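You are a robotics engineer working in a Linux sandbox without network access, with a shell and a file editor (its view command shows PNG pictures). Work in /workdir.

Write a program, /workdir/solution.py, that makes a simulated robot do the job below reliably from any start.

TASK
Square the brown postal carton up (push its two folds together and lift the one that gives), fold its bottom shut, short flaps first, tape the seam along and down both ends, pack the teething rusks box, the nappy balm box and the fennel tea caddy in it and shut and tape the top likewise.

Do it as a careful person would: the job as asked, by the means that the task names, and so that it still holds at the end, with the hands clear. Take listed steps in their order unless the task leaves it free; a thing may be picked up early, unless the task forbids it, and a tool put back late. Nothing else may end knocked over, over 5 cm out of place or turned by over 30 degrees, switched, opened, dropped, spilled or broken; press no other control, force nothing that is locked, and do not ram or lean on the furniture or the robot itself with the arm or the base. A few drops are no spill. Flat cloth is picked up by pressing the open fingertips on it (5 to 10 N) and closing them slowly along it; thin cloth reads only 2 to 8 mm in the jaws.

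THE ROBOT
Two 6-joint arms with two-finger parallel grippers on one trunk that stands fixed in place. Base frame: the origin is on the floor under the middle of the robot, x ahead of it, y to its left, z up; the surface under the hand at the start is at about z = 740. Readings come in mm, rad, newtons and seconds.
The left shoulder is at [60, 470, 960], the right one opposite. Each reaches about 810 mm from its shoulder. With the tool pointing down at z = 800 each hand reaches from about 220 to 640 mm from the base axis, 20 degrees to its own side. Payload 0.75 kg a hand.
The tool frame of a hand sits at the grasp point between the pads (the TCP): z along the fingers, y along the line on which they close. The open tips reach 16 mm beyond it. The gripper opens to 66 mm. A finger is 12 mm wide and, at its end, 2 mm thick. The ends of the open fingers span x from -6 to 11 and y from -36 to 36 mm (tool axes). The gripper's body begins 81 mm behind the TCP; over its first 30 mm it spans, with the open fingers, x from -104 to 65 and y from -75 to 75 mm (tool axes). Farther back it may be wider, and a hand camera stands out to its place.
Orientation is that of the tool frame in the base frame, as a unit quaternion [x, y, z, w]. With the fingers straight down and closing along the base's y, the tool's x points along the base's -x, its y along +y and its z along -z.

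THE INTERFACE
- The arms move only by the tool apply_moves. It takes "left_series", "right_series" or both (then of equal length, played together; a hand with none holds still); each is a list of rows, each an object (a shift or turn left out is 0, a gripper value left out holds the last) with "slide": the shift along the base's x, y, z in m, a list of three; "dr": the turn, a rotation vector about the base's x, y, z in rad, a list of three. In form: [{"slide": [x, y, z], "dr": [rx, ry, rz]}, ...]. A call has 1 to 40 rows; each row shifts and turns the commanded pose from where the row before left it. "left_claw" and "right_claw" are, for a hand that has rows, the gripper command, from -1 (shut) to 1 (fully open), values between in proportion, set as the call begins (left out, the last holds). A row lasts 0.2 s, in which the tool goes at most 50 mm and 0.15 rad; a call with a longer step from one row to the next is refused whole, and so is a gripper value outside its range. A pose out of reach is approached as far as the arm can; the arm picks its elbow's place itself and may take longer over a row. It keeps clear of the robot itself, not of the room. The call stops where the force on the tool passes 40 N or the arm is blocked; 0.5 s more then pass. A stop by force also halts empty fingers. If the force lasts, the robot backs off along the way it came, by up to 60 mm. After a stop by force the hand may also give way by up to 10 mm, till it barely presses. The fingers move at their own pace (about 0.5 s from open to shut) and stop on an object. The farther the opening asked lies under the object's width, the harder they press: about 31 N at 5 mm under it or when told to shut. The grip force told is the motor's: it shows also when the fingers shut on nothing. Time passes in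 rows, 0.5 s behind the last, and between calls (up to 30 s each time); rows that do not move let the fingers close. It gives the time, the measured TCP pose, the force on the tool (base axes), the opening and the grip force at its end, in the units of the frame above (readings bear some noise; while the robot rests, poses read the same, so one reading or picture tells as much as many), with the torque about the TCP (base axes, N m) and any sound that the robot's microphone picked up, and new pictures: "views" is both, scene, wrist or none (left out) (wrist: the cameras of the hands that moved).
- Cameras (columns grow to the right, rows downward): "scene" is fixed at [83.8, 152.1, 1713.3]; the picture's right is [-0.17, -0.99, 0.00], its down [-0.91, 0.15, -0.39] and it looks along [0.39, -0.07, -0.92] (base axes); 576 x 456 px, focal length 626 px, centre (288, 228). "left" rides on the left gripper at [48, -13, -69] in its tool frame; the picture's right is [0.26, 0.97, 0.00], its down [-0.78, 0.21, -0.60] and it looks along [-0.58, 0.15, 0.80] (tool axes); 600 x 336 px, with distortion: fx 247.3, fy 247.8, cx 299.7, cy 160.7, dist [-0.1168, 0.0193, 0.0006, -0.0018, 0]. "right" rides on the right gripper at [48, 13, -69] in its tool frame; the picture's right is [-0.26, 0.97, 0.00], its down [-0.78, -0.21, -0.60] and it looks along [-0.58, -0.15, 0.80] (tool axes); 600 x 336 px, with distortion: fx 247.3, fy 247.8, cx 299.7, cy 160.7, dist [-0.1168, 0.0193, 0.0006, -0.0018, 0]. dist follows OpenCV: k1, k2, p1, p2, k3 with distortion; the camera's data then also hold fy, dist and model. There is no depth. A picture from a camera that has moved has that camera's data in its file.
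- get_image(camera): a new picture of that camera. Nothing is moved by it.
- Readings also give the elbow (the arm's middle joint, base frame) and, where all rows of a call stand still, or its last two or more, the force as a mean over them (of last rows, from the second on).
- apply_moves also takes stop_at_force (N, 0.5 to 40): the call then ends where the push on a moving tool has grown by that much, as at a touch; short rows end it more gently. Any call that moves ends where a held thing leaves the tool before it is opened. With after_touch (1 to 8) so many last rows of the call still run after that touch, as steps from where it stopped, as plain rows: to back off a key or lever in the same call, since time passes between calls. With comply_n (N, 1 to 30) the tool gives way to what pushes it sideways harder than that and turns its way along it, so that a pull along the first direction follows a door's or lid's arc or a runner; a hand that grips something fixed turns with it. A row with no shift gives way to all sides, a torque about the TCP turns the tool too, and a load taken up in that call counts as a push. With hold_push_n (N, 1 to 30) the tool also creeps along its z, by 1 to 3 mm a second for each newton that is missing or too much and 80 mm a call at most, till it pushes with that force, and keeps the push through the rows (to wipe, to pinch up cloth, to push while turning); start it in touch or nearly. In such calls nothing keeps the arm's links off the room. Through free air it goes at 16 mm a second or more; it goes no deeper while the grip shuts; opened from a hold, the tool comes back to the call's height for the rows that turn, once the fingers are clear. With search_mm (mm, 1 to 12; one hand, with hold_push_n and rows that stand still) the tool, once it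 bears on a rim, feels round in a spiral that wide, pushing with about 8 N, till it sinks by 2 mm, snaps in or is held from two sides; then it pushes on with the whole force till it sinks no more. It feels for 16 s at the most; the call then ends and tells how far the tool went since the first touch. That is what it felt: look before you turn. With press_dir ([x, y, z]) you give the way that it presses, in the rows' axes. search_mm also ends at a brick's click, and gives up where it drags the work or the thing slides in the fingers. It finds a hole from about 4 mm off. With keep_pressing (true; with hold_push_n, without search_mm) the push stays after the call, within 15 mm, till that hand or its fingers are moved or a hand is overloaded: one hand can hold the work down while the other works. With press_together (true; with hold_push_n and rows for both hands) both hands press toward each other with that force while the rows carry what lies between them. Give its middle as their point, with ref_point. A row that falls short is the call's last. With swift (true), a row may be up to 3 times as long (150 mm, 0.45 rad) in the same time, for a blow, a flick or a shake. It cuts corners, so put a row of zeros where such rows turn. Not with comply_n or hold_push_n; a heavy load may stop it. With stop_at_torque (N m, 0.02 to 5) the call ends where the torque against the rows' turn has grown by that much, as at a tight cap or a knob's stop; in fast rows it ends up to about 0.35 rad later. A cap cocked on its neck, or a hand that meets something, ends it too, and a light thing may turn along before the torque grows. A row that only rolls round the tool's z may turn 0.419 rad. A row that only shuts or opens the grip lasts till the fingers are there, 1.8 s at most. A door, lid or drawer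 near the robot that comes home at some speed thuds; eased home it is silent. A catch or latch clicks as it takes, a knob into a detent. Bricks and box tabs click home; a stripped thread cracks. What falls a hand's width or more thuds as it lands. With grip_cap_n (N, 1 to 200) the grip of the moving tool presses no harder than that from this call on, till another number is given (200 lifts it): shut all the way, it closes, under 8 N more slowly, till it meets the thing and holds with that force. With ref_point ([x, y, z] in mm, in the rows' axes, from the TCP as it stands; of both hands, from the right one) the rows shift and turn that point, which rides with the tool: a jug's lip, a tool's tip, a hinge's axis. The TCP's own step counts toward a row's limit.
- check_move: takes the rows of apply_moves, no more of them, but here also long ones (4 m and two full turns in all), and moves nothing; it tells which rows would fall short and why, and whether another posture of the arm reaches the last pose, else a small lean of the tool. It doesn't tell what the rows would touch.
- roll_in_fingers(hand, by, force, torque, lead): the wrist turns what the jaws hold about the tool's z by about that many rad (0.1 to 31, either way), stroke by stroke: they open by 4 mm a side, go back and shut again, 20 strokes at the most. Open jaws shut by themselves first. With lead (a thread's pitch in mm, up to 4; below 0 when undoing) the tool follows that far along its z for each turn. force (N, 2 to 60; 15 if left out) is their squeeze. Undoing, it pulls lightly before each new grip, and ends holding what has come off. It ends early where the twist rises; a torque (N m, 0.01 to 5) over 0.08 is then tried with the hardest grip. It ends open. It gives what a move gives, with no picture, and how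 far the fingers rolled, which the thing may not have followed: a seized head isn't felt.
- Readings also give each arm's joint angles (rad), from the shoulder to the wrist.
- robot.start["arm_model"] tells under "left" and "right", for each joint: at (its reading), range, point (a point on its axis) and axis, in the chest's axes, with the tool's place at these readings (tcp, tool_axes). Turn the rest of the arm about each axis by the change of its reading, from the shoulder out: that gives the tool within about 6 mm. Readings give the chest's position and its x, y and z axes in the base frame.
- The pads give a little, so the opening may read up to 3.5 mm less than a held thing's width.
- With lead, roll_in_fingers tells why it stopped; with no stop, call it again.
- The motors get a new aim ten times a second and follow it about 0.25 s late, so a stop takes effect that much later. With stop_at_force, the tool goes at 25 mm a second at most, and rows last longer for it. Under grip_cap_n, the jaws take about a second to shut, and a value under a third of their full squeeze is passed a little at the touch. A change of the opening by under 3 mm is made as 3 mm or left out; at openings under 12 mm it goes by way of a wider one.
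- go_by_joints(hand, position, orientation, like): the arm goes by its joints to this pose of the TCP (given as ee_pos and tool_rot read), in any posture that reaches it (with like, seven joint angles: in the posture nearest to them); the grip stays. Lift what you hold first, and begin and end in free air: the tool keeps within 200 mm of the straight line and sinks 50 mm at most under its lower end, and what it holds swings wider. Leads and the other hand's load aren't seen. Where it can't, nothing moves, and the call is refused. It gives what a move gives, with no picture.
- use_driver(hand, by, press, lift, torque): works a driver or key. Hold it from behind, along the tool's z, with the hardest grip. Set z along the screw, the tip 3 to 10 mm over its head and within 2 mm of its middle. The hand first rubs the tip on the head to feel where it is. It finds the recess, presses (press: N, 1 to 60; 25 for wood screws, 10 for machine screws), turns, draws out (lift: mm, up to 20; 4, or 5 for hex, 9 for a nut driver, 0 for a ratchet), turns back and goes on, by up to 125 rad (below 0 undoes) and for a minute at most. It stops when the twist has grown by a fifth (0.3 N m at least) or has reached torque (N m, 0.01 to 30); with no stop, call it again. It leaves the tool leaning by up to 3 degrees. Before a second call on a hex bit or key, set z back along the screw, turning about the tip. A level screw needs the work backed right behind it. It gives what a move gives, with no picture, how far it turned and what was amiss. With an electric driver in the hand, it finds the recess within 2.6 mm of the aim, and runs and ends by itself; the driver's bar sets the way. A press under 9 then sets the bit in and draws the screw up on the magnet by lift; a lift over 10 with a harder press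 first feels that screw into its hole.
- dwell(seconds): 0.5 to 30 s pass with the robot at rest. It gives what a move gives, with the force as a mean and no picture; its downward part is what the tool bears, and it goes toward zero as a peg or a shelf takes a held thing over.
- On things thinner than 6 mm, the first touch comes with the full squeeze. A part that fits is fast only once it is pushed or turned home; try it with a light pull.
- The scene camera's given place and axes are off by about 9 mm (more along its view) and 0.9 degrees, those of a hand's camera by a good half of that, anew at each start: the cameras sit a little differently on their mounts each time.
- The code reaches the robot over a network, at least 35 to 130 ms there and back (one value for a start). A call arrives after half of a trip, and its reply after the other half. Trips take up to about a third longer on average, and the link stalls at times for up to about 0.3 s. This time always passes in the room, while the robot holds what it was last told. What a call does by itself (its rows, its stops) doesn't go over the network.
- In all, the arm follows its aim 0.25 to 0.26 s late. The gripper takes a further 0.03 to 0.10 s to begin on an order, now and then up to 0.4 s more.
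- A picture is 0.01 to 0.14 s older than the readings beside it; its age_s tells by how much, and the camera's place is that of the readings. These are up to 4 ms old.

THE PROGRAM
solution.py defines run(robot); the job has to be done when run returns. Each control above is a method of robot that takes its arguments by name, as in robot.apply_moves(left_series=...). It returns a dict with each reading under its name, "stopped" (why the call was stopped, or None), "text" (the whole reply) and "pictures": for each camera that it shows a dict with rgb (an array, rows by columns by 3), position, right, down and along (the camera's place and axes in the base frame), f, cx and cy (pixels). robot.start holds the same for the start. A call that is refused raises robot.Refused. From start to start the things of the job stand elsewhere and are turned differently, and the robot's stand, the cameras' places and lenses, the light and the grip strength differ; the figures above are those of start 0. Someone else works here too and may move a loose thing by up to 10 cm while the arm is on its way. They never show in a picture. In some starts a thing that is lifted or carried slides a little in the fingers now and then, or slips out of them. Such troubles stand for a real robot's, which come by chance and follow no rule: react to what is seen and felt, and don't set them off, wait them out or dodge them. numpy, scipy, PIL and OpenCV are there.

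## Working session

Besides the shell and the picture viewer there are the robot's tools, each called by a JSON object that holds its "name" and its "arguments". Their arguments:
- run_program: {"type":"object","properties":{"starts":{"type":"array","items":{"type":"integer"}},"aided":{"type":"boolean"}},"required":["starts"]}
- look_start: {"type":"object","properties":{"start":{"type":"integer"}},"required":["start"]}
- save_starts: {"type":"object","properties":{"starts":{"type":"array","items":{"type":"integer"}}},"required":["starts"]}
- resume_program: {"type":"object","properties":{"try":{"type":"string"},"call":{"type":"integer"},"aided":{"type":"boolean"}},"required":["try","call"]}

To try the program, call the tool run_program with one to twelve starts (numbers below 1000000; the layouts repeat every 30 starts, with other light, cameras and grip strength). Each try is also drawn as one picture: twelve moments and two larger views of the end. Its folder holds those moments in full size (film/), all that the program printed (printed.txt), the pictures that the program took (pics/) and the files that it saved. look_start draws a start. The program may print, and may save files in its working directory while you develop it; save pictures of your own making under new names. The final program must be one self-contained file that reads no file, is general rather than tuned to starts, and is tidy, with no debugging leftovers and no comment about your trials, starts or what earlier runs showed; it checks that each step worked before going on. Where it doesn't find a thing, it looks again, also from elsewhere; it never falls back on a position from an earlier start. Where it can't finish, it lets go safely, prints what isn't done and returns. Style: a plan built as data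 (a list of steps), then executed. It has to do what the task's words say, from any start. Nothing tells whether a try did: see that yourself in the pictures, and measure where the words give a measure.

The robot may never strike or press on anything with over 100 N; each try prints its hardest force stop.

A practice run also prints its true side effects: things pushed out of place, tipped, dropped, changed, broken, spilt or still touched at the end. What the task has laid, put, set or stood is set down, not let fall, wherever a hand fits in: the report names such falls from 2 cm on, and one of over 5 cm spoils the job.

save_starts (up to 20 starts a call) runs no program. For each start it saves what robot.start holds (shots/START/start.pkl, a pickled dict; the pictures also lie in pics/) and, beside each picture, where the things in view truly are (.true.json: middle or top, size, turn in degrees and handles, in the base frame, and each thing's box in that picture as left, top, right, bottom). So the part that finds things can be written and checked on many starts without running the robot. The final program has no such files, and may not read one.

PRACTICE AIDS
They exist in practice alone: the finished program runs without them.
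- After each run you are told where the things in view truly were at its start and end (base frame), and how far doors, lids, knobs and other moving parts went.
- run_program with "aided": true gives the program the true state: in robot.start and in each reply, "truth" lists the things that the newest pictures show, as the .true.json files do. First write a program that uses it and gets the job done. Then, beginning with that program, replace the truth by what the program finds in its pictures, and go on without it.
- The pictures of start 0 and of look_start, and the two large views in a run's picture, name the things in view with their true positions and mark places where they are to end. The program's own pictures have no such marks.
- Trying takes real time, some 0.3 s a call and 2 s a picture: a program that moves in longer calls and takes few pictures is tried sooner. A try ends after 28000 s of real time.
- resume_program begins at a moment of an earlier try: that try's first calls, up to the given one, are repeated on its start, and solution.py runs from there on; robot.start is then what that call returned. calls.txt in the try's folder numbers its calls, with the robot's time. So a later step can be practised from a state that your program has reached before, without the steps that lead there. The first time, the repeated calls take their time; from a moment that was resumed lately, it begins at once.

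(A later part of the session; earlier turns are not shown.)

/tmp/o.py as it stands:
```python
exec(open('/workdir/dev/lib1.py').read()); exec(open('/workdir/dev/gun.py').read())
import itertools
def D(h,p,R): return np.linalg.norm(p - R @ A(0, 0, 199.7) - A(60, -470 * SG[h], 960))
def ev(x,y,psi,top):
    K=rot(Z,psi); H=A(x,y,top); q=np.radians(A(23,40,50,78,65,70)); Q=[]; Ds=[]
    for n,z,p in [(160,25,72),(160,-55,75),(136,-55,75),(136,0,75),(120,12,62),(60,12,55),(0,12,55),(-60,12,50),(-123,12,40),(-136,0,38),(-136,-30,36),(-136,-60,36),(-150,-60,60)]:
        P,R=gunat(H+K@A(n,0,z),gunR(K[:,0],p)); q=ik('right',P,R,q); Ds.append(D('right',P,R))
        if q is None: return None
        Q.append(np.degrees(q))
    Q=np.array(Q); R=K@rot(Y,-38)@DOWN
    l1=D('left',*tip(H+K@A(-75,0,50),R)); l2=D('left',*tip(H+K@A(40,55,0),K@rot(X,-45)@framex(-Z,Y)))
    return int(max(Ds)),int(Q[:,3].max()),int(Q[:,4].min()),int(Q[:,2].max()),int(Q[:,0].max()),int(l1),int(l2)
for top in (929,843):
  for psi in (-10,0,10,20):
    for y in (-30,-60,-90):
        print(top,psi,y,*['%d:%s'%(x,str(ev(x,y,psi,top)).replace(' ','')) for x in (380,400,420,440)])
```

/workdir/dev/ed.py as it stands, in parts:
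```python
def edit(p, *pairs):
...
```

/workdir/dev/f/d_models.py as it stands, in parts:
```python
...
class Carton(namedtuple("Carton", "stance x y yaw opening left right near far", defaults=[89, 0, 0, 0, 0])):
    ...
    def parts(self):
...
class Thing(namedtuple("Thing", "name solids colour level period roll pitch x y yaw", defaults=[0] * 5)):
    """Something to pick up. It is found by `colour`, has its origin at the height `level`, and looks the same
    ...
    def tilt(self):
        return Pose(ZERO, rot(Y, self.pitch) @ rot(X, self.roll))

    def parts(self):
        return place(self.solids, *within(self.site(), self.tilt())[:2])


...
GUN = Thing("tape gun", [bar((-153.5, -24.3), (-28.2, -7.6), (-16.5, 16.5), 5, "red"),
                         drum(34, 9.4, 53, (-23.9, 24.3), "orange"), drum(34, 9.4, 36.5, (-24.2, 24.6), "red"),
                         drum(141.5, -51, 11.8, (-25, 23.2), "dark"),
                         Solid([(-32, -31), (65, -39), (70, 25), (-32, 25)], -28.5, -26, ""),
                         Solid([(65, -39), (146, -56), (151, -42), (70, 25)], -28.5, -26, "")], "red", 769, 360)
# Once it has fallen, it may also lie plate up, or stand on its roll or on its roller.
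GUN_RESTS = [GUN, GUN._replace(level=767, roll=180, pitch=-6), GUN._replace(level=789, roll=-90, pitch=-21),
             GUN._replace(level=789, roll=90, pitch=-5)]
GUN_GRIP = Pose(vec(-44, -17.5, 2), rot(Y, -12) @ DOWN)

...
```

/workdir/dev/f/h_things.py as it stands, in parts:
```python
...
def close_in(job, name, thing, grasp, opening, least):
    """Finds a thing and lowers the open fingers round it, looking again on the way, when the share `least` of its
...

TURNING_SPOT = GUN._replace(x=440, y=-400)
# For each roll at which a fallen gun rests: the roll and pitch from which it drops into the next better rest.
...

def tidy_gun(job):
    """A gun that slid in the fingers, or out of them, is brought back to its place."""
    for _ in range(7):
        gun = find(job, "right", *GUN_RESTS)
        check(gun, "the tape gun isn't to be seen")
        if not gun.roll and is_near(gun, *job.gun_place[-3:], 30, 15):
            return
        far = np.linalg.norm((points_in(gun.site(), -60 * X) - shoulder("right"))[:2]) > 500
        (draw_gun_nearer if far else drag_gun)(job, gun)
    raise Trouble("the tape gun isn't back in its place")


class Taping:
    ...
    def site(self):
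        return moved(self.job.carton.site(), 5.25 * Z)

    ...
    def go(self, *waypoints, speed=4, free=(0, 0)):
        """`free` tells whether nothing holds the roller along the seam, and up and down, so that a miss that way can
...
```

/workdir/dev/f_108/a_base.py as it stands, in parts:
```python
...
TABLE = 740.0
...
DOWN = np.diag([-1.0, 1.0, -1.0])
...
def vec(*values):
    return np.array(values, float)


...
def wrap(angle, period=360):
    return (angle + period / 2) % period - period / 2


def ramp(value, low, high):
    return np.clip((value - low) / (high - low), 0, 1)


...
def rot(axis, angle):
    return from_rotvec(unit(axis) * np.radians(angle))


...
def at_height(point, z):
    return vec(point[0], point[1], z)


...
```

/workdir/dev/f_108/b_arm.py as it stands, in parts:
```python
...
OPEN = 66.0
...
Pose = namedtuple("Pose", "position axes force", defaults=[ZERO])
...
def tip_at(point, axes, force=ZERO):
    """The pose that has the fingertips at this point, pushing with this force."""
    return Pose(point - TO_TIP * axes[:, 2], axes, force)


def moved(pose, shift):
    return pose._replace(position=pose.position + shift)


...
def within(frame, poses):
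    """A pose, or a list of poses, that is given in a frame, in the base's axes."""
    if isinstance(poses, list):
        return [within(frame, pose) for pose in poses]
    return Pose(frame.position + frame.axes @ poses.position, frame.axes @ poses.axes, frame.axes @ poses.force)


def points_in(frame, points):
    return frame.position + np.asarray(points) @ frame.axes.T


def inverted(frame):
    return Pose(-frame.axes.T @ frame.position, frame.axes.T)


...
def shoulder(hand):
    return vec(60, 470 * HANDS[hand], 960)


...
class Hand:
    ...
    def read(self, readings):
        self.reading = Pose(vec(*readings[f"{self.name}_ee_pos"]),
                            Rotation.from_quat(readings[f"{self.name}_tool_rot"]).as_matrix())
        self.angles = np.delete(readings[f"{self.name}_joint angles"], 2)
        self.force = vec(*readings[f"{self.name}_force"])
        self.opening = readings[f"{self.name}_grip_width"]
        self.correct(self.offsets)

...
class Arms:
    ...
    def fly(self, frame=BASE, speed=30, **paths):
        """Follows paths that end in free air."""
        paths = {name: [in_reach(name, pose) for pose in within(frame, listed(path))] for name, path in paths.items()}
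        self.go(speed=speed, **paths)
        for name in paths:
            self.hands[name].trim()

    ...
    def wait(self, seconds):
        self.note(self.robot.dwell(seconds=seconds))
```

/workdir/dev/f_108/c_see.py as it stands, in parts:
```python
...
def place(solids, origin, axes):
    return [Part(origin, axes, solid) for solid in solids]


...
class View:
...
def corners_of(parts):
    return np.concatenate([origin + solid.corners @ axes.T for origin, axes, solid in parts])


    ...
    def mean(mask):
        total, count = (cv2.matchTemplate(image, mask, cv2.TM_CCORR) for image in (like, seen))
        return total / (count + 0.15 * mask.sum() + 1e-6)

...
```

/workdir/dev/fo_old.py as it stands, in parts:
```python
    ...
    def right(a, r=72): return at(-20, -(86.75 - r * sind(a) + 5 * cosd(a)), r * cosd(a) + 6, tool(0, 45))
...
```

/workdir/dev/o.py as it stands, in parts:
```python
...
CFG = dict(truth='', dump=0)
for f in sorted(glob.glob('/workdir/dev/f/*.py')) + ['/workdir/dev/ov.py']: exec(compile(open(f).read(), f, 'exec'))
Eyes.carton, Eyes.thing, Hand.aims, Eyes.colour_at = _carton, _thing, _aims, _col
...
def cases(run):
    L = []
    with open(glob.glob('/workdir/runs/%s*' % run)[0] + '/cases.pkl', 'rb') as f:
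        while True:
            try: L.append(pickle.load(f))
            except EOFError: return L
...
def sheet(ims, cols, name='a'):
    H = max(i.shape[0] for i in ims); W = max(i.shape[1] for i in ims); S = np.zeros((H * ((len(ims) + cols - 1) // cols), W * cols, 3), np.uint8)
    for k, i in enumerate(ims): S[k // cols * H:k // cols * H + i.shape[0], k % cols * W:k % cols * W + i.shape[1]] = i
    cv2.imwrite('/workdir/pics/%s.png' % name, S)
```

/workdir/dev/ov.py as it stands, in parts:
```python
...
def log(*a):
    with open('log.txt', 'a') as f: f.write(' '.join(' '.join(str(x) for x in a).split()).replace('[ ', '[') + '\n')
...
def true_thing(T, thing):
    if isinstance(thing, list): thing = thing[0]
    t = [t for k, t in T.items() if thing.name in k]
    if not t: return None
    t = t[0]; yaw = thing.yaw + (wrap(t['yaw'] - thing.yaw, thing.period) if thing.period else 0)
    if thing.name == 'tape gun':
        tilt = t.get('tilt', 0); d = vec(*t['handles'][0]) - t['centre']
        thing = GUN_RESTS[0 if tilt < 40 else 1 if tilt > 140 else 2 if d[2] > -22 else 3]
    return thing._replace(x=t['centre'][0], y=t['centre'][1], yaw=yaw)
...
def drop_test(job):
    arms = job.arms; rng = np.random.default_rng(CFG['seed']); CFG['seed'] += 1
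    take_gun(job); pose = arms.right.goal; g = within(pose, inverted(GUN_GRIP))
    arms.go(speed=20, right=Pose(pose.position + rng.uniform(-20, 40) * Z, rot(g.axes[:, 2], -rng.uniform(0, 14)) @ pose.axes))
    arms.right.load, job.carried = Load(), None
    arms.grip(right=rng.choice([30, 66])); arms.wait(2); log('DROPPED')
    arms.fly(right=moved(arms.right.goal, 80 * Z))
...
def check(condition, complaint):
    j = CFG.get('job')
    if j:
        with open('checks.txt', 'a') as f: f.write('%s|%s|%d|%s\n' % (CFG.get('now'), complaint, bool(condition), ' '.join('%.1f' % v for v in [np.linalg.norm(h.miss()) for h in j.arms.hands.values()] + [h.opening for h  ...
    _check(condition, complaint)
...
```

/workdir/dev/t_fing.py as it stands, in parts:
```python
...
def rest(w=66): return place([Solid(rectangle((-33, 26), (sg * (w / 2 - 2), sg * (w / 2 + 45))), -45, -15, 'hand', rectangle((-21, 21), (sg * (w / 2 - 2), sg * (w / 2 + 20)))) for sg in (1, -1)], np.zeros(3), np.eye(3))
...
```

{"name": "resume_program", "arguments": {"try": "runs/108_start158", "call": 151, "aided": true}}

```text
start 158: the program ran to its end; ended at 994 s after 315 calls; force stops 0; side effects: parcel back bottom is still touched; parcel front bottom is still touched; picture: runs/113_start158/film.png
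truly, at the start (base frame, mm): brown postal carton middle [434.0, 19.0, 742.0], turned -74.0 degrees; teething rusks box middle [552.0, 276.0, 779.0], turned -96.0 degrees; brown postal carton inside top [391.0, 6.0, 828.0], turned -74.0 degrees; nappy balm box middle [378.0, 293.0, 761.0], turned -92.0 degrees; fennel tea caddy middle [465.0, 284.0, 780.0], turned -96.0 degrees; brown postal carton back bottom flap middle [392.0, -171.0, 752.0], turned to 0.0 degrees (shut 90.0, open 0.0); brown postal carton front bottom flap middle [344.0, -8.0, 742.0], turned to 0.0 degrees (shut 90.0, open 0.0); brown postal carton left bottom flap middle [338.0, 27.0, 749.0], turned to 0.0 degrees (shut 90.0, open 0.0); cream goods tray middle [467.0, 284.0, 747.0], turned -96.0 degrees; brown postal carton back wall middle [482.0, -144.0, 752.0], turned to 178.0 degrees (shut 90.0, open 0.0); brown postal carton left wall middle [424.0, 52.0, 749.0], turned to 2.0 degrees (shut 90.0, open 0.0); brown postal carton back top flap middle [572.0, -118.0, 752.0], turned to 0.0 degrees (shut 90.0, open 0.0); brown postal carton front top flap middle [524.0, 45.0, 742.0], turned to 0.0 degrees (shut 90.0, open 0.0); brown postal carton left top flap middle [510.0, 78.0, 749.0], turned to 0.0 degrees (shut 90.0, open 0.0); red tape gun middle [405.0, -388.0, 769.0], turned 32.0 degrees; postal carton leaflet middle [758.0, -88.0, 873.0], turned -80.0 degrees
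truly, at the end (base frame, mm): brown postal carton middle [371.0, 15.0, 876.0], turned -169.0 degrees; teething rusks box middle [552.0, 276.0, 779.0], turned -96.0 degrees; brown postal carton inside top [387.0, -71.0, 921.0], turned -169.0 degrees; nappy balm box middle [378.0, 293.0, 761.0], turned -92.0 degrees; fennel tea caddy middle [465.0, 284.0, 780.0], turned -96.0 degrees; brown postal carton right bottom flap middle [306.0, -88.0, 919.0], turned to 95.7 degrees (shut 90.0, open 0.0); brown postal carton right wall middle [264.0, -94.0, 876.0], turned to 87.7 degrees (shut 90.0, open 0.0); brown postal carton front bottom flap middle [379.0, -28.0, 927.0], turned to 90.4 degrees (shut 90.0, open 0.0); brown postal carton back bottom flap middle [389.0, -115.0, 927.0], turned to 90.4 degrees (shut 90.0, open 0.0); brown postal carton back wall middle [397.0, -157.0, 876.0], turned to 92.3 degrees (shut 90.0, open 0.0); brown postal carton left bottom flap middle [461.0, -55.0, 918.0], turned to 96.6 degrees (shut 90.0, open 0.0); brown postal carton right top flap middle [264.0, -94.0, 786.0], turned to 0.0 degrees (shut 90.0, open 0.0); brown postal carton front top flap middle [371.0, 14.0, 783.0], turned to 1.1 degrees (shut 90.0, open 0.0); brown postal carton back top flap middle [397.0, -157.0, 783.0], turned to -0.4 degrees (shut 90.0, open 0.0); brown postal carton left wall middle [503.0, -49.0, 876.0], turned to 87.7 degrees (shut 90.0, open 0.0); red tape gun middle [393.0, -309.0, 827.0], turned 39.0 degrees
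truly, parts that move: brown postal carton back bottom flap turns from 90 (shut) to 0 (open) degrees: 0 at the start, 0 to 90.4 on the way, 90.4 at the end; brown postal carton front bottom flap turns from 90 (shut) to 0 (open) degrees: 0 at the start, 0 to 90.4 on the way, 90.4 at the end; brown postal carton left bottom flap turns from 90 (shut) to 0 (open) degrees: 0 at the start, 0 to 96.7 on the way, 96.6 at the end; brown postal carton back wall turns from 90 (shut) to 0 (open) degrees: 178 at the start, 92.1 to 178 on the way, 92.3 at the end; brown postal carton left wall turns from 90 (shut) to 0 (open) degrees: 2 at the start, 2 to 87.9 on the way, 87.7 at the end; brown postal carton back top flap turns from 90 (shut) to 0 (open) degrees: 0 at the start, -0.6 to 1.3 on the way, -0.4 at the end; brown postal carton front top flap turns from 90 (shut) to 0 (open) degrees: 0 at the start, -0.3 to 1.4 on the way, 1.1 at the end; brown postal carton left top flap turns from 90 (shut) to 0 (open) degrees: 0 at the start, 0 to 0 on the way, -0 at the end
```

```bash
cd /workdir && dev/G 113
```

```text
DROPPED
171 [399 -433 -173] err [-3.6 -2. 0.3] roll -90 -90 (90, 789.0, 772.0)
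(1 unseen) 192 [440 -400 -55] err [3.3 -0.9 0.5] roll -90 -90 (90, 789.0, 772.0)
211 [437 -447 7] err [2.1 1.2 -0.8] roll 0 0 (0, 769.0, 769.0)
229 [404 -389 33] err [0. 2.5 -1. ] roll 0 0 (0, 769.0, 769.0)
DROPPED
246 STOP stopped in row 3 (right hand): the held thing left the tool; the commanded pose is now the
250 [465 -387 -160] err [-6.2 -2.2 0.5] roll -90 -90 (90, 789.0, 772.0)
269 [442 -400 -55] err [2.9 -1.7 0.3] roll -90 -90 (90, 789.0, 772.0)
288 [435 -443 5] err [2.3 -0.2 -0.6] roll 0 0 (0, 769.0, 769.0)
306 [403 -389 33] err [0.5 1. -0.5] roll 0 0 (0, 769.0, 769.0)
DROPPED
323 STOP stopped in row 3 (right hand): the held thing left the tool; the commanded pose is now the
327 [492 -315 -179] err [-2.9 -2.6 -0.9] roll 0 0 (0, 769.0, 769.0)
334 [446 -388 -178] err [-3.3 -2.5 -1.2] roll 0 0 (0, 769.0, 769.0)
353 [438 -400 -55] err [-1. -1.3 -1.3] roll 0 0 (0, 769.0, 769.0)
371 [405 -386 33] err [-0.9 1.7 -0.8] roll 0 0 (0, 769.0, 769.0)
386 HEARD thud
DROPPED
(5 unseen) 401 [732 -527 -165] roll None 180 None
!! joints right [395 -399 813] [2 21 122 -18 0 20] [18 9 147 44 -15 -28]
409 [568 -469 175] err [-7.4 -4.9 -0.9] roll 180 180 (176, 767.0, 761.0)
416 [451 -402 174] err [-5.9 -3.5 -0.9] roll 180 180 (176, 767.0, 761.0)
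435 [445 -390 56] err [-2.8 -3.3 1.4] roll 180 180 (176, 767.0, 761.0)
(7 unseen) TROUBLE the isn't to be seen
FAILED SystemError('halt') [('run', 2131), ('run', 1938), ('succeeds', 1921), ('action', 2107)]
```

```bash
cd /workdir && awk '$1>=444 && $1<=456' runs/113_start158/moves.txt; python3 - <<'E'
exec(open('/workdir/dev/o.py').read())
L=[c for c in cases('113_') if c['kind']=='thing' and c['n']>450]
print([ (c['n'],c['T'].get('red tape gun')) for c in L][:1])
sheet([cv2.imdecode(C['pics']['right']['rgb'],1)[...,::-1] for C in (L[0],L[2])],2)
E
```

```text
444 r [398 -429 786] e[-0.6 -0.7 -1.5] 0.5 F[-8 -2 3] w59.9
446 r [400 -429 745] e[0.4 -0. 0.2] 0.3 F[1 -1 5] w59.9
447 r [401 -428 745] e[1.1 0.5 -0.3] 0.6 F[3 -1 4] w21.9
449 r [385 -384 838] e[-0.9 -1.5 0.5] 1.0 F[-5 2 3] w21.6
450 r [385 -384 838] e[-0.5 -1.4 1.1] 0.6 F[-6 1 4] w65.9
451 r [378 -451 961] e[-1.7 0.8 -3.1] 1.8 F[1 -1 -12] w65.9
452 r [379 -452 964] e[-0.2 0.2 -0.2] 1.2 F[1 0 -11] w65.9
453 r [291 -341 988] e[1.3 -1.4 3.5] 1.3 F[7 2 2] w65.9
455 r [379 -382 1014] e[-0.6 -1.7 0.3] 0.7 F[-7 -1 -4] w65.9
[(454, {'name': 'red tape gun', 'centre': [393.0, -309.0, 827.0], 'size': [307.0, 125.0, 58.0], 'yaw': 39.0, 'tilt': 90, 'foot_top_z': [671.0, 983.0], 'handles': [[355.0, -340.0, 908.0]]})]
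```

View /workdir/pics/a.png

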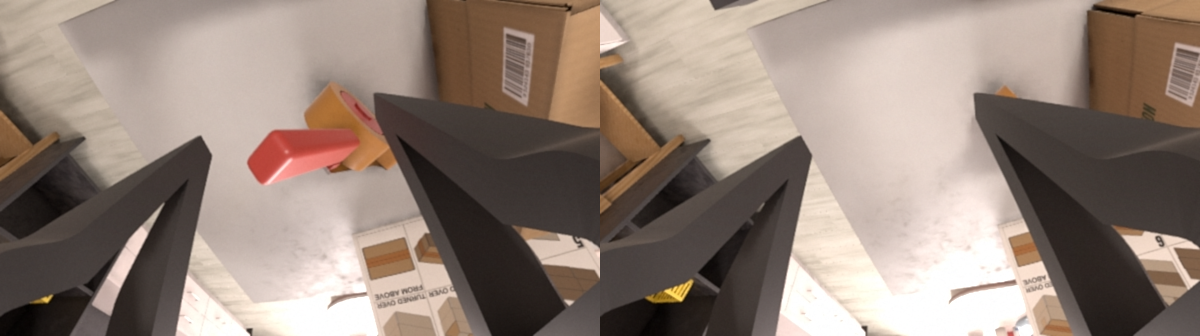

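```bash
cd /workdir && python3 - <<'E'
exec(open('dev/ed.py').read())
edit('d_models.py',
('# Once it has fallen','GUN_GRIP = Pose('),
'''# Once it has fallen, it may also lie plate up, or stand on its roll and the end of its handle.
GUN_RESTS = GUN, GUN._replace(level=767, roll=180, pitch=-4), GUN._replace(level=789, roll=-90, pitch=-21)
''')
edit('h_things.py',
('TURNING_SPOT = ','def tidy_gun'),
'''TURNING_SPOT = vec(440, -400, 0)
# For each roll at which a fallen gun rests: the roll and pitch from which it drops into the next better rest.
TIPPED = {180: {"roll": 265, "pitch": 8}, -90: {"roll": -32, "pitch": -3}}


def range_of(point):
    return np.linalg.norm((point - shoulder("right"))[:2])


def draw_gun_nearer(job, gun):
    """Draws it along with the fingertips pressed on its roll."""
    def press(share, above=0, force=0):
        point = at_height(roll.mean(0), roll[:, 2].max() + above) + share * (TURNING_SPOT - vec(gun.x, gun.y, 0))
        return tip_at(point, rot(Y, -40 * ramp(range_of(point), 530, 650)) @ DOWN, -force * Z)

    arms, roll = job.arms, corners_of([part for part in gun.parts() if part.solid.colour == "orange"])
    arms.grip(right=20)
    arms.fly(speed=15, right=[press(0, 100), press(0, 25)])
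    arms.go(speed=6, right=[press(0), press(0, 0, 8), press(1, 0, 8), press(1)])
    arms.fly(speed=15, right=press(1, 150))


def drag_gun(job, gun):
    """Drags it by its handle, as far as one grip allows: round toward its heading, on by a quarter toward lying on its
    plate, or back to its place."""
    def on_table(gun):
        return moved(within(gun.site(), gun.tilt()), (TABLE + 1 - corners_of(gun.parts())[:, 2].min()) * Z)

    arms, backward = job.arms, abs(wrap(gun.yaw)) > 115
    grasp = Pose(gun.tilt().axes @ vec(-60, -18, 0), GUN_GRIP.axes @ rot(Z, 180 * backward))
    gun = close_in(job, "right", gun, grasp, 60, least=0.38)
    arms.grip(right=0)
    check(14 < arms.right.opening < 40, "the tape gun's handle isn't in the fingers")
    gun = gun._replace(yaw=wrap(gun.yaw))
    turned = gun._replace(x=TURNING_SPOT[0], y=TURNING_SPOT[1], yaw=55 * np.sign(gun.yaw) if backward else -20)
    end = turned if backward else turned._replace(**TIPPED[gun.roll]) if gun.roll else job.gun_place
    states = np.r_[np.linspace(gun[-5:], turned[-5:], 12), np.linspace(turned[-5:], end[-5:], 12)]
    grip = within(inverted(gun.tilt()), grasp)
    arms.go(speed=10, turn=0.08, rest=2, right=[within(on_table(Thing(*gun[:-5], *state)), grip) for state in states])
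    arms.grip(right=OPEN)
    backed = moved(arms.right.goal, -130 * arms.right.goal.axes[:, 2])
    arms.fly(speed=12, right=[backed, moved(backed, 90 * Z)])


''',
'''        far = np.linalg.norm((points_in(gun.site(), -60 * X) - shoulder("right"))[:2]) > 500
        (draw_gun_nearer if far else drag_gun)(job, gun)
''','''        (draw_gun_nearer if range_of(points_in(gun.site(), -60 * X)) > 500 else drag_gun)(job, gun)
''')
edit('dev/ov.py',"2 if d[2] > -22 else 3]","2]",
"    arms.grip(right=rng.choice([30, 66])); arms.wait(2); log('DROPPED')",
"    arms.grip(right=rng.choice([27, 30, 40, 66])); arms.wait(2); log('DROPPED')")
E
dev/B from=108_start158:9 drops=10 seed=4 halt=1
```

```text
resume /workdir/runs/108_start158 call 151
```

{"name": "resume_program", "arguments": {"try": "runs/108_start158", "call": 151, "aided": true}}

```text
start 158: the program ran to its end; ended at 446 s after 55 calls; force stops 0; side effects: parcel back bottom is still touched; parcel front bottom is still touched; picture: runs/114_start158/film.png
truly, at the start (base frame, mm): brown postal carton middle [434.0, 19.0, 742.0], turned -74.0 degrees; teething rusks box middle [552.0, 276.0, 779.0], turned -96.0 degrees; brown postal carton inside top [391.0, 6.0, 828.0], turned -74.0 degrees; nappy balm box middle [378.0, 293.0, 761.0], turned -92.0 degrees; fennel tea caddy middle [465.0, 284.0, 780.0], turned -96.0 degrees; brown postal carton back bottom flap middle [392.0, -171.0, 752.0], turned to 0.0 degrees (shut 90.0, open 0.0); brown postal carton front bottom flap middle [344.0, -8.0, 742.0], turned to 0.0 degrees (shut 90.0, open 0.0); brown postal carton left bottom flap middle [338.0, 27.0, 749.0], turned to 0.0 degrees (shut 90.0, open 0.0); cream goods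 tray middle [467.0, 284.0, 747.0], turned -96.0 degrees; brown postal carton back wall middle [482.0, -144.0, 752.0], turned to 178.0 degrees (shut 90.0, open 0.0); brown postal carton left wall middle [424.0, 52.0, 749.0], turned to 2.0 degrees (shut 90.0, open 0.0); brown postal carton back top flap middle [572.0, -118.0, 752.0], turned to 0.0 degrees (shut 90.0, open 0.0); brown postal carton front top flap middle [524.0, 45.0, 742.0], turned to 0.0 degrees (shut 90.0, open 0.0); brown postal carton left top flap middle [510.0, 78.0, 749.0], turned to 0.0 degrees (shut 90.0, open 0.0); red tape gun middle [405.0, -388.0, 769.0], turned 32.0 degrees; postal carton leaflet middle [758.0, -88.0, 873.0], turned -80.0 degrees
truly, at the end (base frame, mm): brown postal carton middle [371.0, 12.0, 876.0], turned -169.0 degrees; teething rusks box middle [552.0, 276.0, 779.0], turned -96.0 degrees; brown postal carton inside top [388.0, -73.0, 921.0], turned -169.0 degrees; nappy balm box middle [378.0, 293.0, 761.0], turned -92.0 degrees; fennel tea caddy middle [465.0, 284.0, 780.0], turned -96.0 degrees; brown postal carton right bottom flap middle [307.0, -90.0, 919.0], turned to 96.0 degrees (shut 90.0, open 0.0); brown postal carton right wall middle [265.0, -97.0, 876.0], turned to 87.8 degrees (shut 90.0, open 0.0); brown postal carton front bottom flap middle [379.0, -30.0, 927.0], turned to 90.4 degrees (shut 90.0, open 0.0); brown postal carton back bottom flap middle [390.0, -117.0, 927.0], turned to 90.4 degrees (shut 90.0, open 0.0); brown postal carton back wall middle [398.0, -159.0, 876.0], turned to 92.2 degrees (shut 90.0, open 0.0); brown postal carton left bottom flap middle [462.0, -57.0, 918.0], turned to 96.7 degrees (shut 90.0, open 0.0); brown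 postal carton right top flap middle [265.0, -96.0, 786.0], turned to 0.0 degrees (shut 90.0, open 0.0); red tape gun middle [448.0, -403.0, 769.0], turned -179.0 degrees; brown postal carton front top flap middle [371.0, 12.0, 783.0], turned to 0.1 degrees (shut 90.0, open 0.0); brown postal carton back top flap middle [398.0, -159.0, 783.0], turned to 0.8 degrees (shut 90.0, open 0.0); brown postal carton left wall middle [504.0, -51.0, 876.0], turned to 87.8 degrees (shut 90.0, open 0.0)
truly, parts that move: brown postal carton back bottom flap turns from 90 (shut) to 0 (open) degrees: 0 at the start, 0 to 90.4 on the way, 90.4 at the end; brown postal carton front bottom flap turns from 90 (shut) to 0 (open) degrees: 0 at the start, 0 to 90.4 on the way, 90.4 at the end; brown postal carton left bottom flap turns from 90 (shut) to 0 (open) degrees: 0 at the start, 0 to 96.7 on the way, 96.7 at the end; brown postal carton back wall turns from 90 (shut) to 0 (open) degrees: 178 at the start, 92.2 to 178 on the way, 92.2 at the end; brown postal carton left wall turns from 90 (shut) to 0 (open) degrees: 2 at the start, 2 to 87.8 on the way, 87.8 at the end; brown postal carton back top flap turns from 90 (shut) to 0 (open) degrees: 0 at the start, 0 to 1.1 on the way, 0.8 at the end; brown postal carton front top flap turns from 90 (shut) to 0 (open) degrees: 0 at the start, 0 to 0.1 on the way, 0.1 at the end; brown postal carton left top flap turns from 90 (shut) to 0 (open) degrees: 0 at the start, 0 to 0 on the way, 0 at the end
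```

```bash
cd /workdir && dev/G 114
```

```text
166 HEARD thud
DROPPED
171 [556 -538 -178] err [-2.2 -4. 0.8] roll 180 180 (176, 767.0, 761.0)
179 [448 -403 -179] err [-7.6 -1.7 -0.9] roll 180 180 (180, 769.0, 769.0)
TROUBLE the fingers don't get round the tape gun
FAILED SystemError('halt') [('run', 2134), ('run', 1941), ('succeeds', 1924), ('action', 2110)]
```

```bash
cd /workdir; ls dev dev/f; wc -l dev/f/*; cat dev/B; cat dev/G
```

```text
dev:
B
FILES
G
L
LS
R
RP
S
TP
aud.py
aud2.py
aud_a.pkl
aud_b.pkl
aud_c.pkl
build.sh
cfg.py
dry.py
e1.py
e2.py
e3.py
e4.py
e5.py
e6.py
e7.py
ed.py
f
f_079
f_083
f_085
f_090
f_095
f_096
f_103
f_108
far.py
fg.py
fitj.py
fitk.py
fl.py
fo.py
fo_old.py
ft.py
gaps.py
geo.py
gun.py
hs.py
hs2.py
ld.py
lib0.py
lib1.py
m.py
moved.py
near.py
near2.py
o.py
ov.py
ov_079.py
peek_example.py
pk.py
plot.py
rp.py
see.py
sheet.py
slips.py
sol_dev_108.py
solution_085.py
sq.py
sq_old.py
st.py
t1.py
t10.py
t2.py
t3.py
t4.py
t5.py
t6.py
t7.py
t8.py
t9.py
t_cal.py
t_fing.py
t_goods.py
t_gun.py
t_held.py
tail.py
tail2.py
tc.py
tp.py
vt.py

dev/f:
a_base.py
b_arm.py
c_see.py
d_models.py
e_eyes.py
g_carton.py
h_things.py
i_plan.py
   98 dev/f/a_base.py
  280 dev/f/b_arm.py
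  312 dev/f/c_see.py
  109 dev/f/d_models.py
  147 dev/f/e_eyes.py
  584 dev/f/g_carton.py
  346 dev/f/h_things.py
   66 dev/f/i_plan.py
 1942 total
#!/usr/bin/env python3
# B [truth=ctg] [until=N] [halt=1] [dump=0] [from=RUNDIR:STEP[:k]] | B final : build solution.py
import sys, glob, pickle, py_compile
src = ''.join(open(f).read().rstrip() + '\n\n\n' for f in sorted(glob.glob('/workdir/dev/f/*.py'))).rstrip() + '\n'
if sys.argv[1:] != ['final']:
    C = dict(truth='')
    for a in sys.argv[1:]:
        k, v = a.split('='); C[k] = int(v) if v.isdigit() else v
    if 'fault' in C:   # fault=31@2:23,3:10/32@...
        def home(n):
            R = pickle.loads(pickle.load(open(sorted(glob.glob('/workdir/runs/*_start%s/steps.pkl' % n))[-1], 'rb'))[2])['readings']; return list(R['left_ee_pos']) + list(R['right_ee_pos'])
        C['fault'] = [(home(k.split('@')[0]), dict(tuple(map(int, f.split(':'))) for f in k.split('@')[1].split(','))) for k in C['fault'].split('/')]
    if 'from' in C:
        d, step, *k = C.pop('from').split(':'); L = []
        with open(glob.glob('/workdir/runs/%s*' % d)[0] + '/steps.pkl', 'rb') as f:
            while True:
                try: L.append(pickle.load(f))
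                except EOFError: break
        C['call'], C['first'], C['state'] = [l for l in L if l[1] == int(step)][int(k[0]) if k else 0]; print('resume', glob.glob('/workdir/runs/%s*' % d)[0], 'call', C['call'])
    src += '\nCFG = %r\n' % C + open('/workdir/dev/ov.py').read()
open('/workdir/solution.py', 'w').write(src); py_compile.compile('/workdir/solution.py', doraise=True)
#!/bin/bash
grep -E "DROP|roll|TROUB|STOP|FAIL|UNSEEN|!!|HEARD|^> " runs/$1*/log.txt -h | sed 's/tape gun //' | cut -c1-120 | awk '!(/^!!/ && k++>3)' | awk '/UNSEEN/{u++; next} {if(u) printf("(%d unseen) ",u); u=0; print}'
```

```bash
cd /workdir; cat dev/f/h_things.py
```

```text
# ---------------------------------------------------------------- picking things up

LOOKOUTS = ((290, 340, 1000), (380, 380, 1030), (250, 440, 1030), (350, 220, 1080), (470, 300, 1060),
            (470, 470, 1060), (230, 550, 1030))


def find(job, name, *rests):
    """Looks for a thing with a hand's camera, from one place after another; None if it is nowhere to be seen."""
    side = HANDS[name]
    job.arms.grip(**{name: OPEN})
    for x, y, z in LOOKOUTS:
        job.arms.swing(**{name: Pose(vec(x, side * y, z), DOWN)})
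        seen = job.eyes.thing(name, [thing._replace(x=x + 140, y=side * y) for thing in rests], 220)
        if seen:
            return seen
    return None


def close_in(job, name, thing, grasp, opening, least):
    """Finds a thing and lowers the open fingers round it, looking again on the way, when the share `least` of its
    outline must show. Gives the thing as it lies."""
    arms, backward = job.arms, grasp.axes[:, 0] * vec(1, 1, 0)
    for _ in range(3):
        seen = find(job, name, thing)
        check(seen, f"the {thing.name} isn't to be seen")
        thing = seen
        arms.grip(**{name: opening})
        for move, above, back, leeway in ((arms.swing, 130, 45, 25), (arms.fly, 55, 25, 8), (arms.fly, 42, 0, 8)):
            move(thing.site(), **{name: moved(grasp, above * Z + back * backward)})
            seen = job.eyes.thing(name, [thing], 110, least)
            if not seen or np.hypot(seen.x - thing.x, seen.y - thing.y) > leeway:
                break
            thing = seen
        else:
            arms.go(thing.site(), 8, **{name: grasp})
            if arms.hands[name].miss()[2] < 7:
                return thing
        arms.fly(thing.site(), **{name: moved(grasp, 150 * Z)})
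    raise Trouble(f"the fingers don't get round the {thing.name}")


# ---------------------------------------------------------------- packing

FLOOR = 747.0


def pack(job, good, height, width, grasp, turn, spots):
    """Carries one of the goods into the carton, lowers it at the first of `spots` and shoves it on to the second.
    `grasp` is how deep the fingers take it, how far they lean and how far they are off its middle."""
    arms, (depth, lean, off) = job.arms, grasp
    grasp = tip_at(vec(off, 0, height - depth), rot(Y, lean) @ axes_zx(-Z, -X))
    if good.name in job.brought and not find(job, "left", good):
        return
    good = close_in(job, "left", good, grasp, width + 18, least=0.24)
    arms.grip(15, left=0)

    def set_down(frame):
        arms.go(frame, 4, left=[moved(grasp, 6 * Z), moved(grasp, -2 * Z)])
        arms.grip(left=width + 12)
        job.carried = None

    def put_back():
        here, over = arms.left.goal, within(good.site(), moved(grasp, 200 * Z))
        arms.fly(speed=15, left=[here._replace(position=at_height(here.position, over.position[2])), over])
        arms.fly(good.site(), 15, left=moved(grasp, 20 * Z))
        set_down(good.site())

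    def check_grip():
        check(abs(arms.left.opening - width) < 9, f"the {good.name} isn't in the fingers")

    def inside(spot, above=0):
        frame = within(job.carton.site(), Pose(vec(*spot, 0), rot(Z, turn - 90)))
        return frame._replace(position=at_height(frame.position, FLOOR + above))

    check_grip()
    arms.go(good.site(), 8, left=moved(grasp, 30 * Z))
    job.carried = Carried("left", put_back)
    lifted, over = moved(good.site(), 156 * Z), inside(spots[0], 198)
    passing = Pose(over.position + 200 * Y, slerp(lifted.axes, over.axes, 0.6))
    arms.fly(speed=25, left=[within(frame, grasp) for frame in (lifted, passing)])
    job.look()
    job.brought.add(good.name)
    arms.fly(inside(spots[0], 198), 25, left=grasp)
    check_grip()
    arms.fly(inside(spots[0], 50), 15, left=grasp)
    arms.go(inside(spots[0]), 6, rest=2, left=grasp)
    slid = max(0, arms.left.miss()[2] - 2)
    check(slid < depth, f"the {good.name} doesn't go down")
    grasp = moved(grasp, slid * Z)
    arms.go(speed=6, left=[within(frame, grasp) for frame in (inside(spots[0], 8), inside(spots[1], 6))])
    check(np.linalg.norm(arms.left.miss()) < 9 and job.stays(), f"the {good.name} doesn't get to its spot")
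    check_grip()
    set_down(inside(spots[1]))
    way_out = inside(spots[1], 30), inside(mix(vec(*spots[1]), vec(*spots[0]), 0.4), 70), inside(spots[1], 160)
    arms.fly(speed=15, left=[within(frame, grasp) for frame in way_out])
    top = points_in(inside(spots[1]), [(x, y, height) for x in range(-14, 15, 4) for y in range(-14, 15, 4)])
    card = job.eyes.colour_at("left", "kraft", top)[0]
    arms.fly(moved(inside(spots[1], 183), 200 * Y), left=grasp)
    check((card < 0.7).sum() >= (card > 0.7).sum() / 3, f"the {good.name} isn't to be seen in the carton")


# ---------------------------------------------------------------- taping

ROLLER, ROLLER_RADIUS, GUN_WEIGHT, GUN_CENTRE = vec(142.5, -51.5, 0), 12.0, 3.5, vec(20, 0, 0)


def gun_load(weight):
    return Load(weight, *[GUN_GRIP.axes.T @ (point - GUN_GRIP.position) for point in (GUN_CENTRE, ROLLER)])


def nose_down(pitch):
    return rot(Y, pitch) @ rot(X, 90)


def raising(gun, slip):
    """The grip's path that rears the lying gun up on its nose, so that its weight never twists it in the fingers."""
    lying, grip = gun.site(), moved(GUN_GRIP, max(0, -slip[5] - 4) * Z)
    roller, reared = lying.position + lying.axes @ ROLLER, rot(Z, min(5, gun.yaw)) @ nose_down(66)
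    path = []
    for t in np.linspace(0, 1, 13):
        axes = slerp(lying.axes, reared, t)
        flat = axes[2, 2]
        height = TABLE + 29 * flat + ROLLER_RADIUS * np.sqrt(max(0, 1 - flat ** 2)) + 150 * max(0, 0.6 - flat)
        nose = at_height(roller - 110 * t * lying.axes[:, 0], height)
        path.append(within(Pose(nose - axes @ ROLLER, axes), grip))
    return path


def check_handle(job):
    check(14 < job.arms.right.opening < 32, "the tape gun's handle isn't in the fingers")


def take_gun(job):
    arms = job.arms
    gun = close_in(job, "right", GUN, GUN_GRIP, 53, least=0.38)
    job.gun_place, job.gun_slip = job.gun_place or gun, np.zeros(6)
    arms.grip(right=0)
    check_handle(job)
    job.carried = Carried("right", lambda: lay_gun_down(job))
    arms.go(speed=12, turn=0.06, right=raising(gun, job.gun_slip)[1:])
    check_handle(job)
    arms.right.load = gun_load(GUN_WEIGHT)


def lay_gun_down(job):
    arms, path = job.arms, raising(job.gun_place, job.gun_slip)[::-1]
    job.carried = Carried("right", lambda: lay_gun_down(job))
    arms.go(speed=20, right=[moved(path[0], 60 * Z), path[0]])
    arms.right.load = gun_load(2)
    arms.go(speed=10, turn=0.06, rest=2, right=path[1:])
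    arms.right.load, job.carried = Load(), None
    arms.grip(right=53)
    arms.fly(speed=20, right=moved(path[-1], 130 * Z))


TURNING_SPOT = vec(440, -400, 0)
# For each roll at which a fallen gun rests: the roll and pitch from which it drops into the next better rest.
TIPPED = {180: {"roll": 265, "pitch": 8}, -90: {"roll": -32, "pitch": -3}}


def range_of(point):
    return np.linalg.norm((point - shoulder("right"))[:2])


def draw_gun_nearer(job, gun):
    """Draws it along with the fingertips pressed on its roll."""
    def press(share, above=0, force=0):
        point = at_height(roll.mean(0), roll[:, 2].max() + above) + share * (TURNING_SPOT - vec(gun.x, gun.y, 0))
        return tip_at(point, rot(Y, -40 * ramp(range_of(point), 530, 650)) @ DOWN, -force * Z)

    arms, roll = job.arms, corners_of([part for part in gun.parts() if part.solid.colour == "orange"])
    arms.grip(right=20)
    arms.fly(speed=15, right=[press(0, 100), press(0, 25)])
    arms.go(speed=6, right=[press(0), press(0, 0, 8), press(1, 0, 8), press(1)])
    arms.fly(speed=15, right=press(1, 150))


def drag_gun(job, gun):
    """Drags it by its handle, as far as one grip allows: round toward its heading, on by a quarter toward lying on its
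    plate, or back to its place."""
    def on_table(gun):
        return moved(within(gun.site(), gun.tilt()), (TABLE + 1 - corners_of(gun.parts())[:, 2].min()) * Z)

    arms, backward = job.arms, abs(wrap(gun.yaw)) > 115
    grasp = Pose(gun.tilt().axes @ vec(-60, -18, 0), GUN_GRIP.axes @ rot(Z, 180 * backward))
    gun = close_in(job, "right", gun, grasp, 60, least=0.38)
    arms.grip(right=0)
    check(14 < arms.right.opening < 40, "the tape gun's handle isn't in the fingers")
    gun = gun._replace(yaw=wrap(gun.yaw))
    turned = gun._replace(x=TURNING_SPOT[0], y=TURNING_SPOT[1], yaw=55 * np.sign(gun.yaw) if backward else -20)
    end = turned if backward else turned._replace(**TIPPED[gun.roll]) if gun.roll else job.gun_place
    states = np.r_[np.linspace(gun[-5:], turned[-5:], 12), np.linspace(turned[-5:], end[-5:], 12)]
    grip = within(inverted(gun.tilt()), grasp)
    arms.go(speed=10, turn=0.08, rest=2, right=[within(on_table(Thing(*gun[:-5], *state)), grip) for state in states])
    arms.grip(right=OPEN)
    backed = moved(arms.right.goal, -130 * arms.right.goal.axes[:, 2])
    arms.fly(speed=12, right=[backed, moved(backed, 90 * Z)])


def tidy_gun(job):
    """A gun that slid in the fingers, or out of them, is brought back to its place."""
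    for _ in range(7):
        gun = find(job, "right", *GUN_RESTS)
        check(gun, "the tape gun isn't to be seen")
        if not gun.roll and is_near(gun, *job.gun_place[-3:], 30, 15):
            return
        (draw_gun_nearer if range_of(points_in(gun.site(), -60 * X)) > 500 else drag_gun)(job, gun)
    raise Trouble("the tape gun isn't back in its place")


class Taping:
    """Leads the gun's roller over the carton. A waypoint is the roller's place along the seam and above the flaps, the
    gun's pitch, and the push along the seam and upward. After each move a look tells where the roller truly is."""

    def __init__(self, job):
        self.job, self.arms = job, job.arms
        self.shift, self.twist = np.zeros((2, 3))
        self.roller, self.last, self.sounds = None, None, ""
        job.carried = Carried("right", self.break_off)

    def site(self):
        return moved(self.job.carton.site(), 5.25 * Z)

    def pose(self, along, above, pitch, push=(0, 0), aside=0):
        axes, force = from_rotvec(self.twist) @ nose_down(pitch), vec(push[0], 0, push[1])
        moment = np.cross(axes @ (ROLLER - GUN_GRIP.position), force)
        moment += np.cross(axes @ (GUN_CENTRE - GUN_GRIP.position), 2 * Z)
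        give = rot(Z, moment @ axes[:, 2] / 110)
        position = vec(along, aside, above) + self.shift + axes @ (GUN_GRIP.position - ROLLER)
        return Pose(position, axes @ give @ GUN_GRIP.axes, force)

    def go(self, *waypoints, speed=4, free=(0, 0)):
        """`free` tells whether nothing holds the roller along the seam, and up and down, so that a miss that way can
        be made up for. Gives whether tape was heard to run."""
        self.last = waypoints[-1]
        self.arms.go(self.site(), speed, rest=2, right=[self.pose(*waypoint) for waypoint in waypoints])
        heard = self.arms.heard
        self.sounds += heard
        check_handle(self.job)
        gun, self.job.carton, self.job.gun_slip = self.job.eyes.held_gun(self.job.carton, self.job.gun_slip)
        gun = within(inverted(self.site()), gun)
        self.roller = gun.position + gun.axes @ ROLLER
        along, above, pitch, *rest = waypoints[-1]
        wanted = vec(along, rest[1] if len(rest) > 1 else 0, above)
        self.shift -= vec(0.8 * free[0], 0.6, 0.8 * free[1]) * (self.roller - wanted)
        self.twist += 0.4 * vec(1, all(free), 1) * to_rotvec(nose_down(pitch) @ gun.axes.T)
        return "rip" in heard

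    def far_end(self):
        self.go((160, 50, 56, (0, 0), -120), speed=25, free=(1, 1))
        self.go((160, 40, 56), speed=20, free=(1, 1))
        self.go((158, 10, 56), (158, -44, 58), speed=8, free=(1, 1))
        self.go((150, -46, 58), speed=8, free=(1, 1))
        pitch, force = 77, 3
        self.go((140, -46, 60, (-1, 0)), (135, -46, pitch, (-force, 0)))
        while "rip" not in self.sounds:
            pitch, force = pitch + 1, force + 1
            check(force < 9, "the tape doesn't take on the far end")
            self.go((135, -46, pitch, (-force, 0)))
        force = max(force + 0.8, 5.5)
        self.go((135, -46, pitch, (-force, 0)), (135, -28, pitch, (-force, 0)))
        for harder in (0, 1.5, 3):
            if self.go((135, -6, pitch - 2, (-force - harder, 0))):
                break

    def top(self):
        push = (-1.5, -8)
        self.go((135, -6, 72), (139, 6, 66), (132, 20, 66))
        self.go((108, 20, 66), free=(1, 1))
        self.go((104, 12, 66), (102, 11, 66, push))
        self.go((78, 11, 66, push))
        hold_aside(self.job)
        along = 78
        while self.roller[0] > -105:
            along -= min(30, self.roller[0] + 110)
            check(along > -150, "the roller doesn't get along the seam")
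            self.go((along, 11, 66, push))
        return along

    def near_end(self, along):
        self.go((along, 11, 66), (self.roller[0] - 8, 19, 58), (-132, 18, 40), (-143, 8, 28), free=(1, 1))
        above, force = -11, 6
        self.go((-142, above, 28), free=(1, 1))
        if abs(self.roller[2] - above) > 3:
            self.go((-142, above, 28), free=(1, 1))
        while not self.go((-135, above, 28), (-135, above, 28, (force, 0))):
            force += 1.5
            check(force < 12, "the tape doesn't take on the near end")
        check(self.roller[2] < 0, "the roller slipped off the near end")
        taped_to = self.roller[2]
        while self.roller[2] > -41 or taped_to > -36:
            above, force = above - np.clip(self.roller[2] + 43, -5, 13), force + 1.5
            check(force < 17, "the tape doesn't run down the near end")
            if self.go((-135, above, 28, (force, -1))):
                taped_to = self.roller[2]
        check("snap" not in self.sounds, "the tape parted on the way")
        self.go((-135, above, 28), (-150, above, 30), (-157, 6, 38))
        self.go((-165, 60, 45), speed=8)
        self.go((-100, 85, 60, (0, 0), -200), speed=20)
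        check("snap" in self.sounds, "the tape wasn't cut")

    def break_off(self):
        """Takes the gun off the carton from wherever it is, which cuts the tape, and lays it down."""
        along, above, pitch = self.last[:3]
        along, above = (160 * np.sign(along), above) if abs(along) > LONG else (along, max(above, 20))
        way = (along, above, pitch), (along, 80, mix(pitch, 60, 0.6)), (along, 85, 60, (0, 0), -200)
        self.arms.go(speed=8, right=[in_reach("right", within(self.site(), self.pose(*each)), 200) for each in way])
        lay_gun_down(self.job)


BESIDE_SEAM = rot(X, -40) @ axes_zx(-Z, -Y)


def hold_aside(job):
    """Once the tape holds the far end, the left hand moves out of the gun's way and presses the left flap."""
    arms, site = job.arms, job.carton.site()
    arms.go(site, 5, rest=0, left=tip_at(vec(-70, 0, 9), HOLDING))
    arms.fly(site, 20, left=[tip_at(vec(-82, 3, 24), HOLDING), tip_at(vec(-90, 110, 50), HOLDING),
                             tip_at(vec(-20, 110, 50), BESIDE_SEAM), tip_at(vec(-10, 62, 25), BESIDE_SEAM)])
    arms.go(site, 4, rest=2, left=[tip_at(vec(-10, 56, 9), BESIDE_SEAM, -force * Z) for force in (0, 15)])


def tape_seam(job):
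    arms, site = job.arms, job.carton.site()
    take_gun(job)
    taping = Taping(job)
    taping.far_end()
    taping.near_end(taping.top())
    arms.go(site, 5, rest=0, left=tip_at(vec(-10, 56, 9), BESIDE_SEAM))
    arms.fly(site, 20, left=[tip_at(vec(-10, out, above), BESIDE_SEAM) for out, above in ((62, 40), (170, 120))])
    lay_gun_down(job)
    check_tape(job)


def check_tape(job):
    """All along the seam, and well down the near end, the tape must show, more orange than the card on either side."""
    arms, site = job.arms, job.look().site()
    lines = [points_in(site, [(along, aside, 5) for along in range(-110, 111, 10)]) for aside in (-50, -12, 12, 50)]
    right, *tape, left = job.eyes.colour_at("scene", "orange", *lines)
    check((np.minimum(*tape) < np.fmin(left, right) + 0.15).sum() < 4, "the tape doesn't cover the seam")
    arms.grip(right=OPEN)
    arms.swing(right=CLEAR["right"])
    arms.swing(site, right=Pose(vec(-165, -13, 100), DOWN))
    lines = [points_in(site, [(-123.5, aside, -down) for down in range(15, 41, 5)]) for aside in (-40, -12, 12, 40)]
    right, *tape, left = job.eyes.colour_at("right", "orange", *lines)
    check((np.maximum(*tape) < np.fmin(left, right) + 0.15).sum() < 4, "the tape doesn't reach down the near end")
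```

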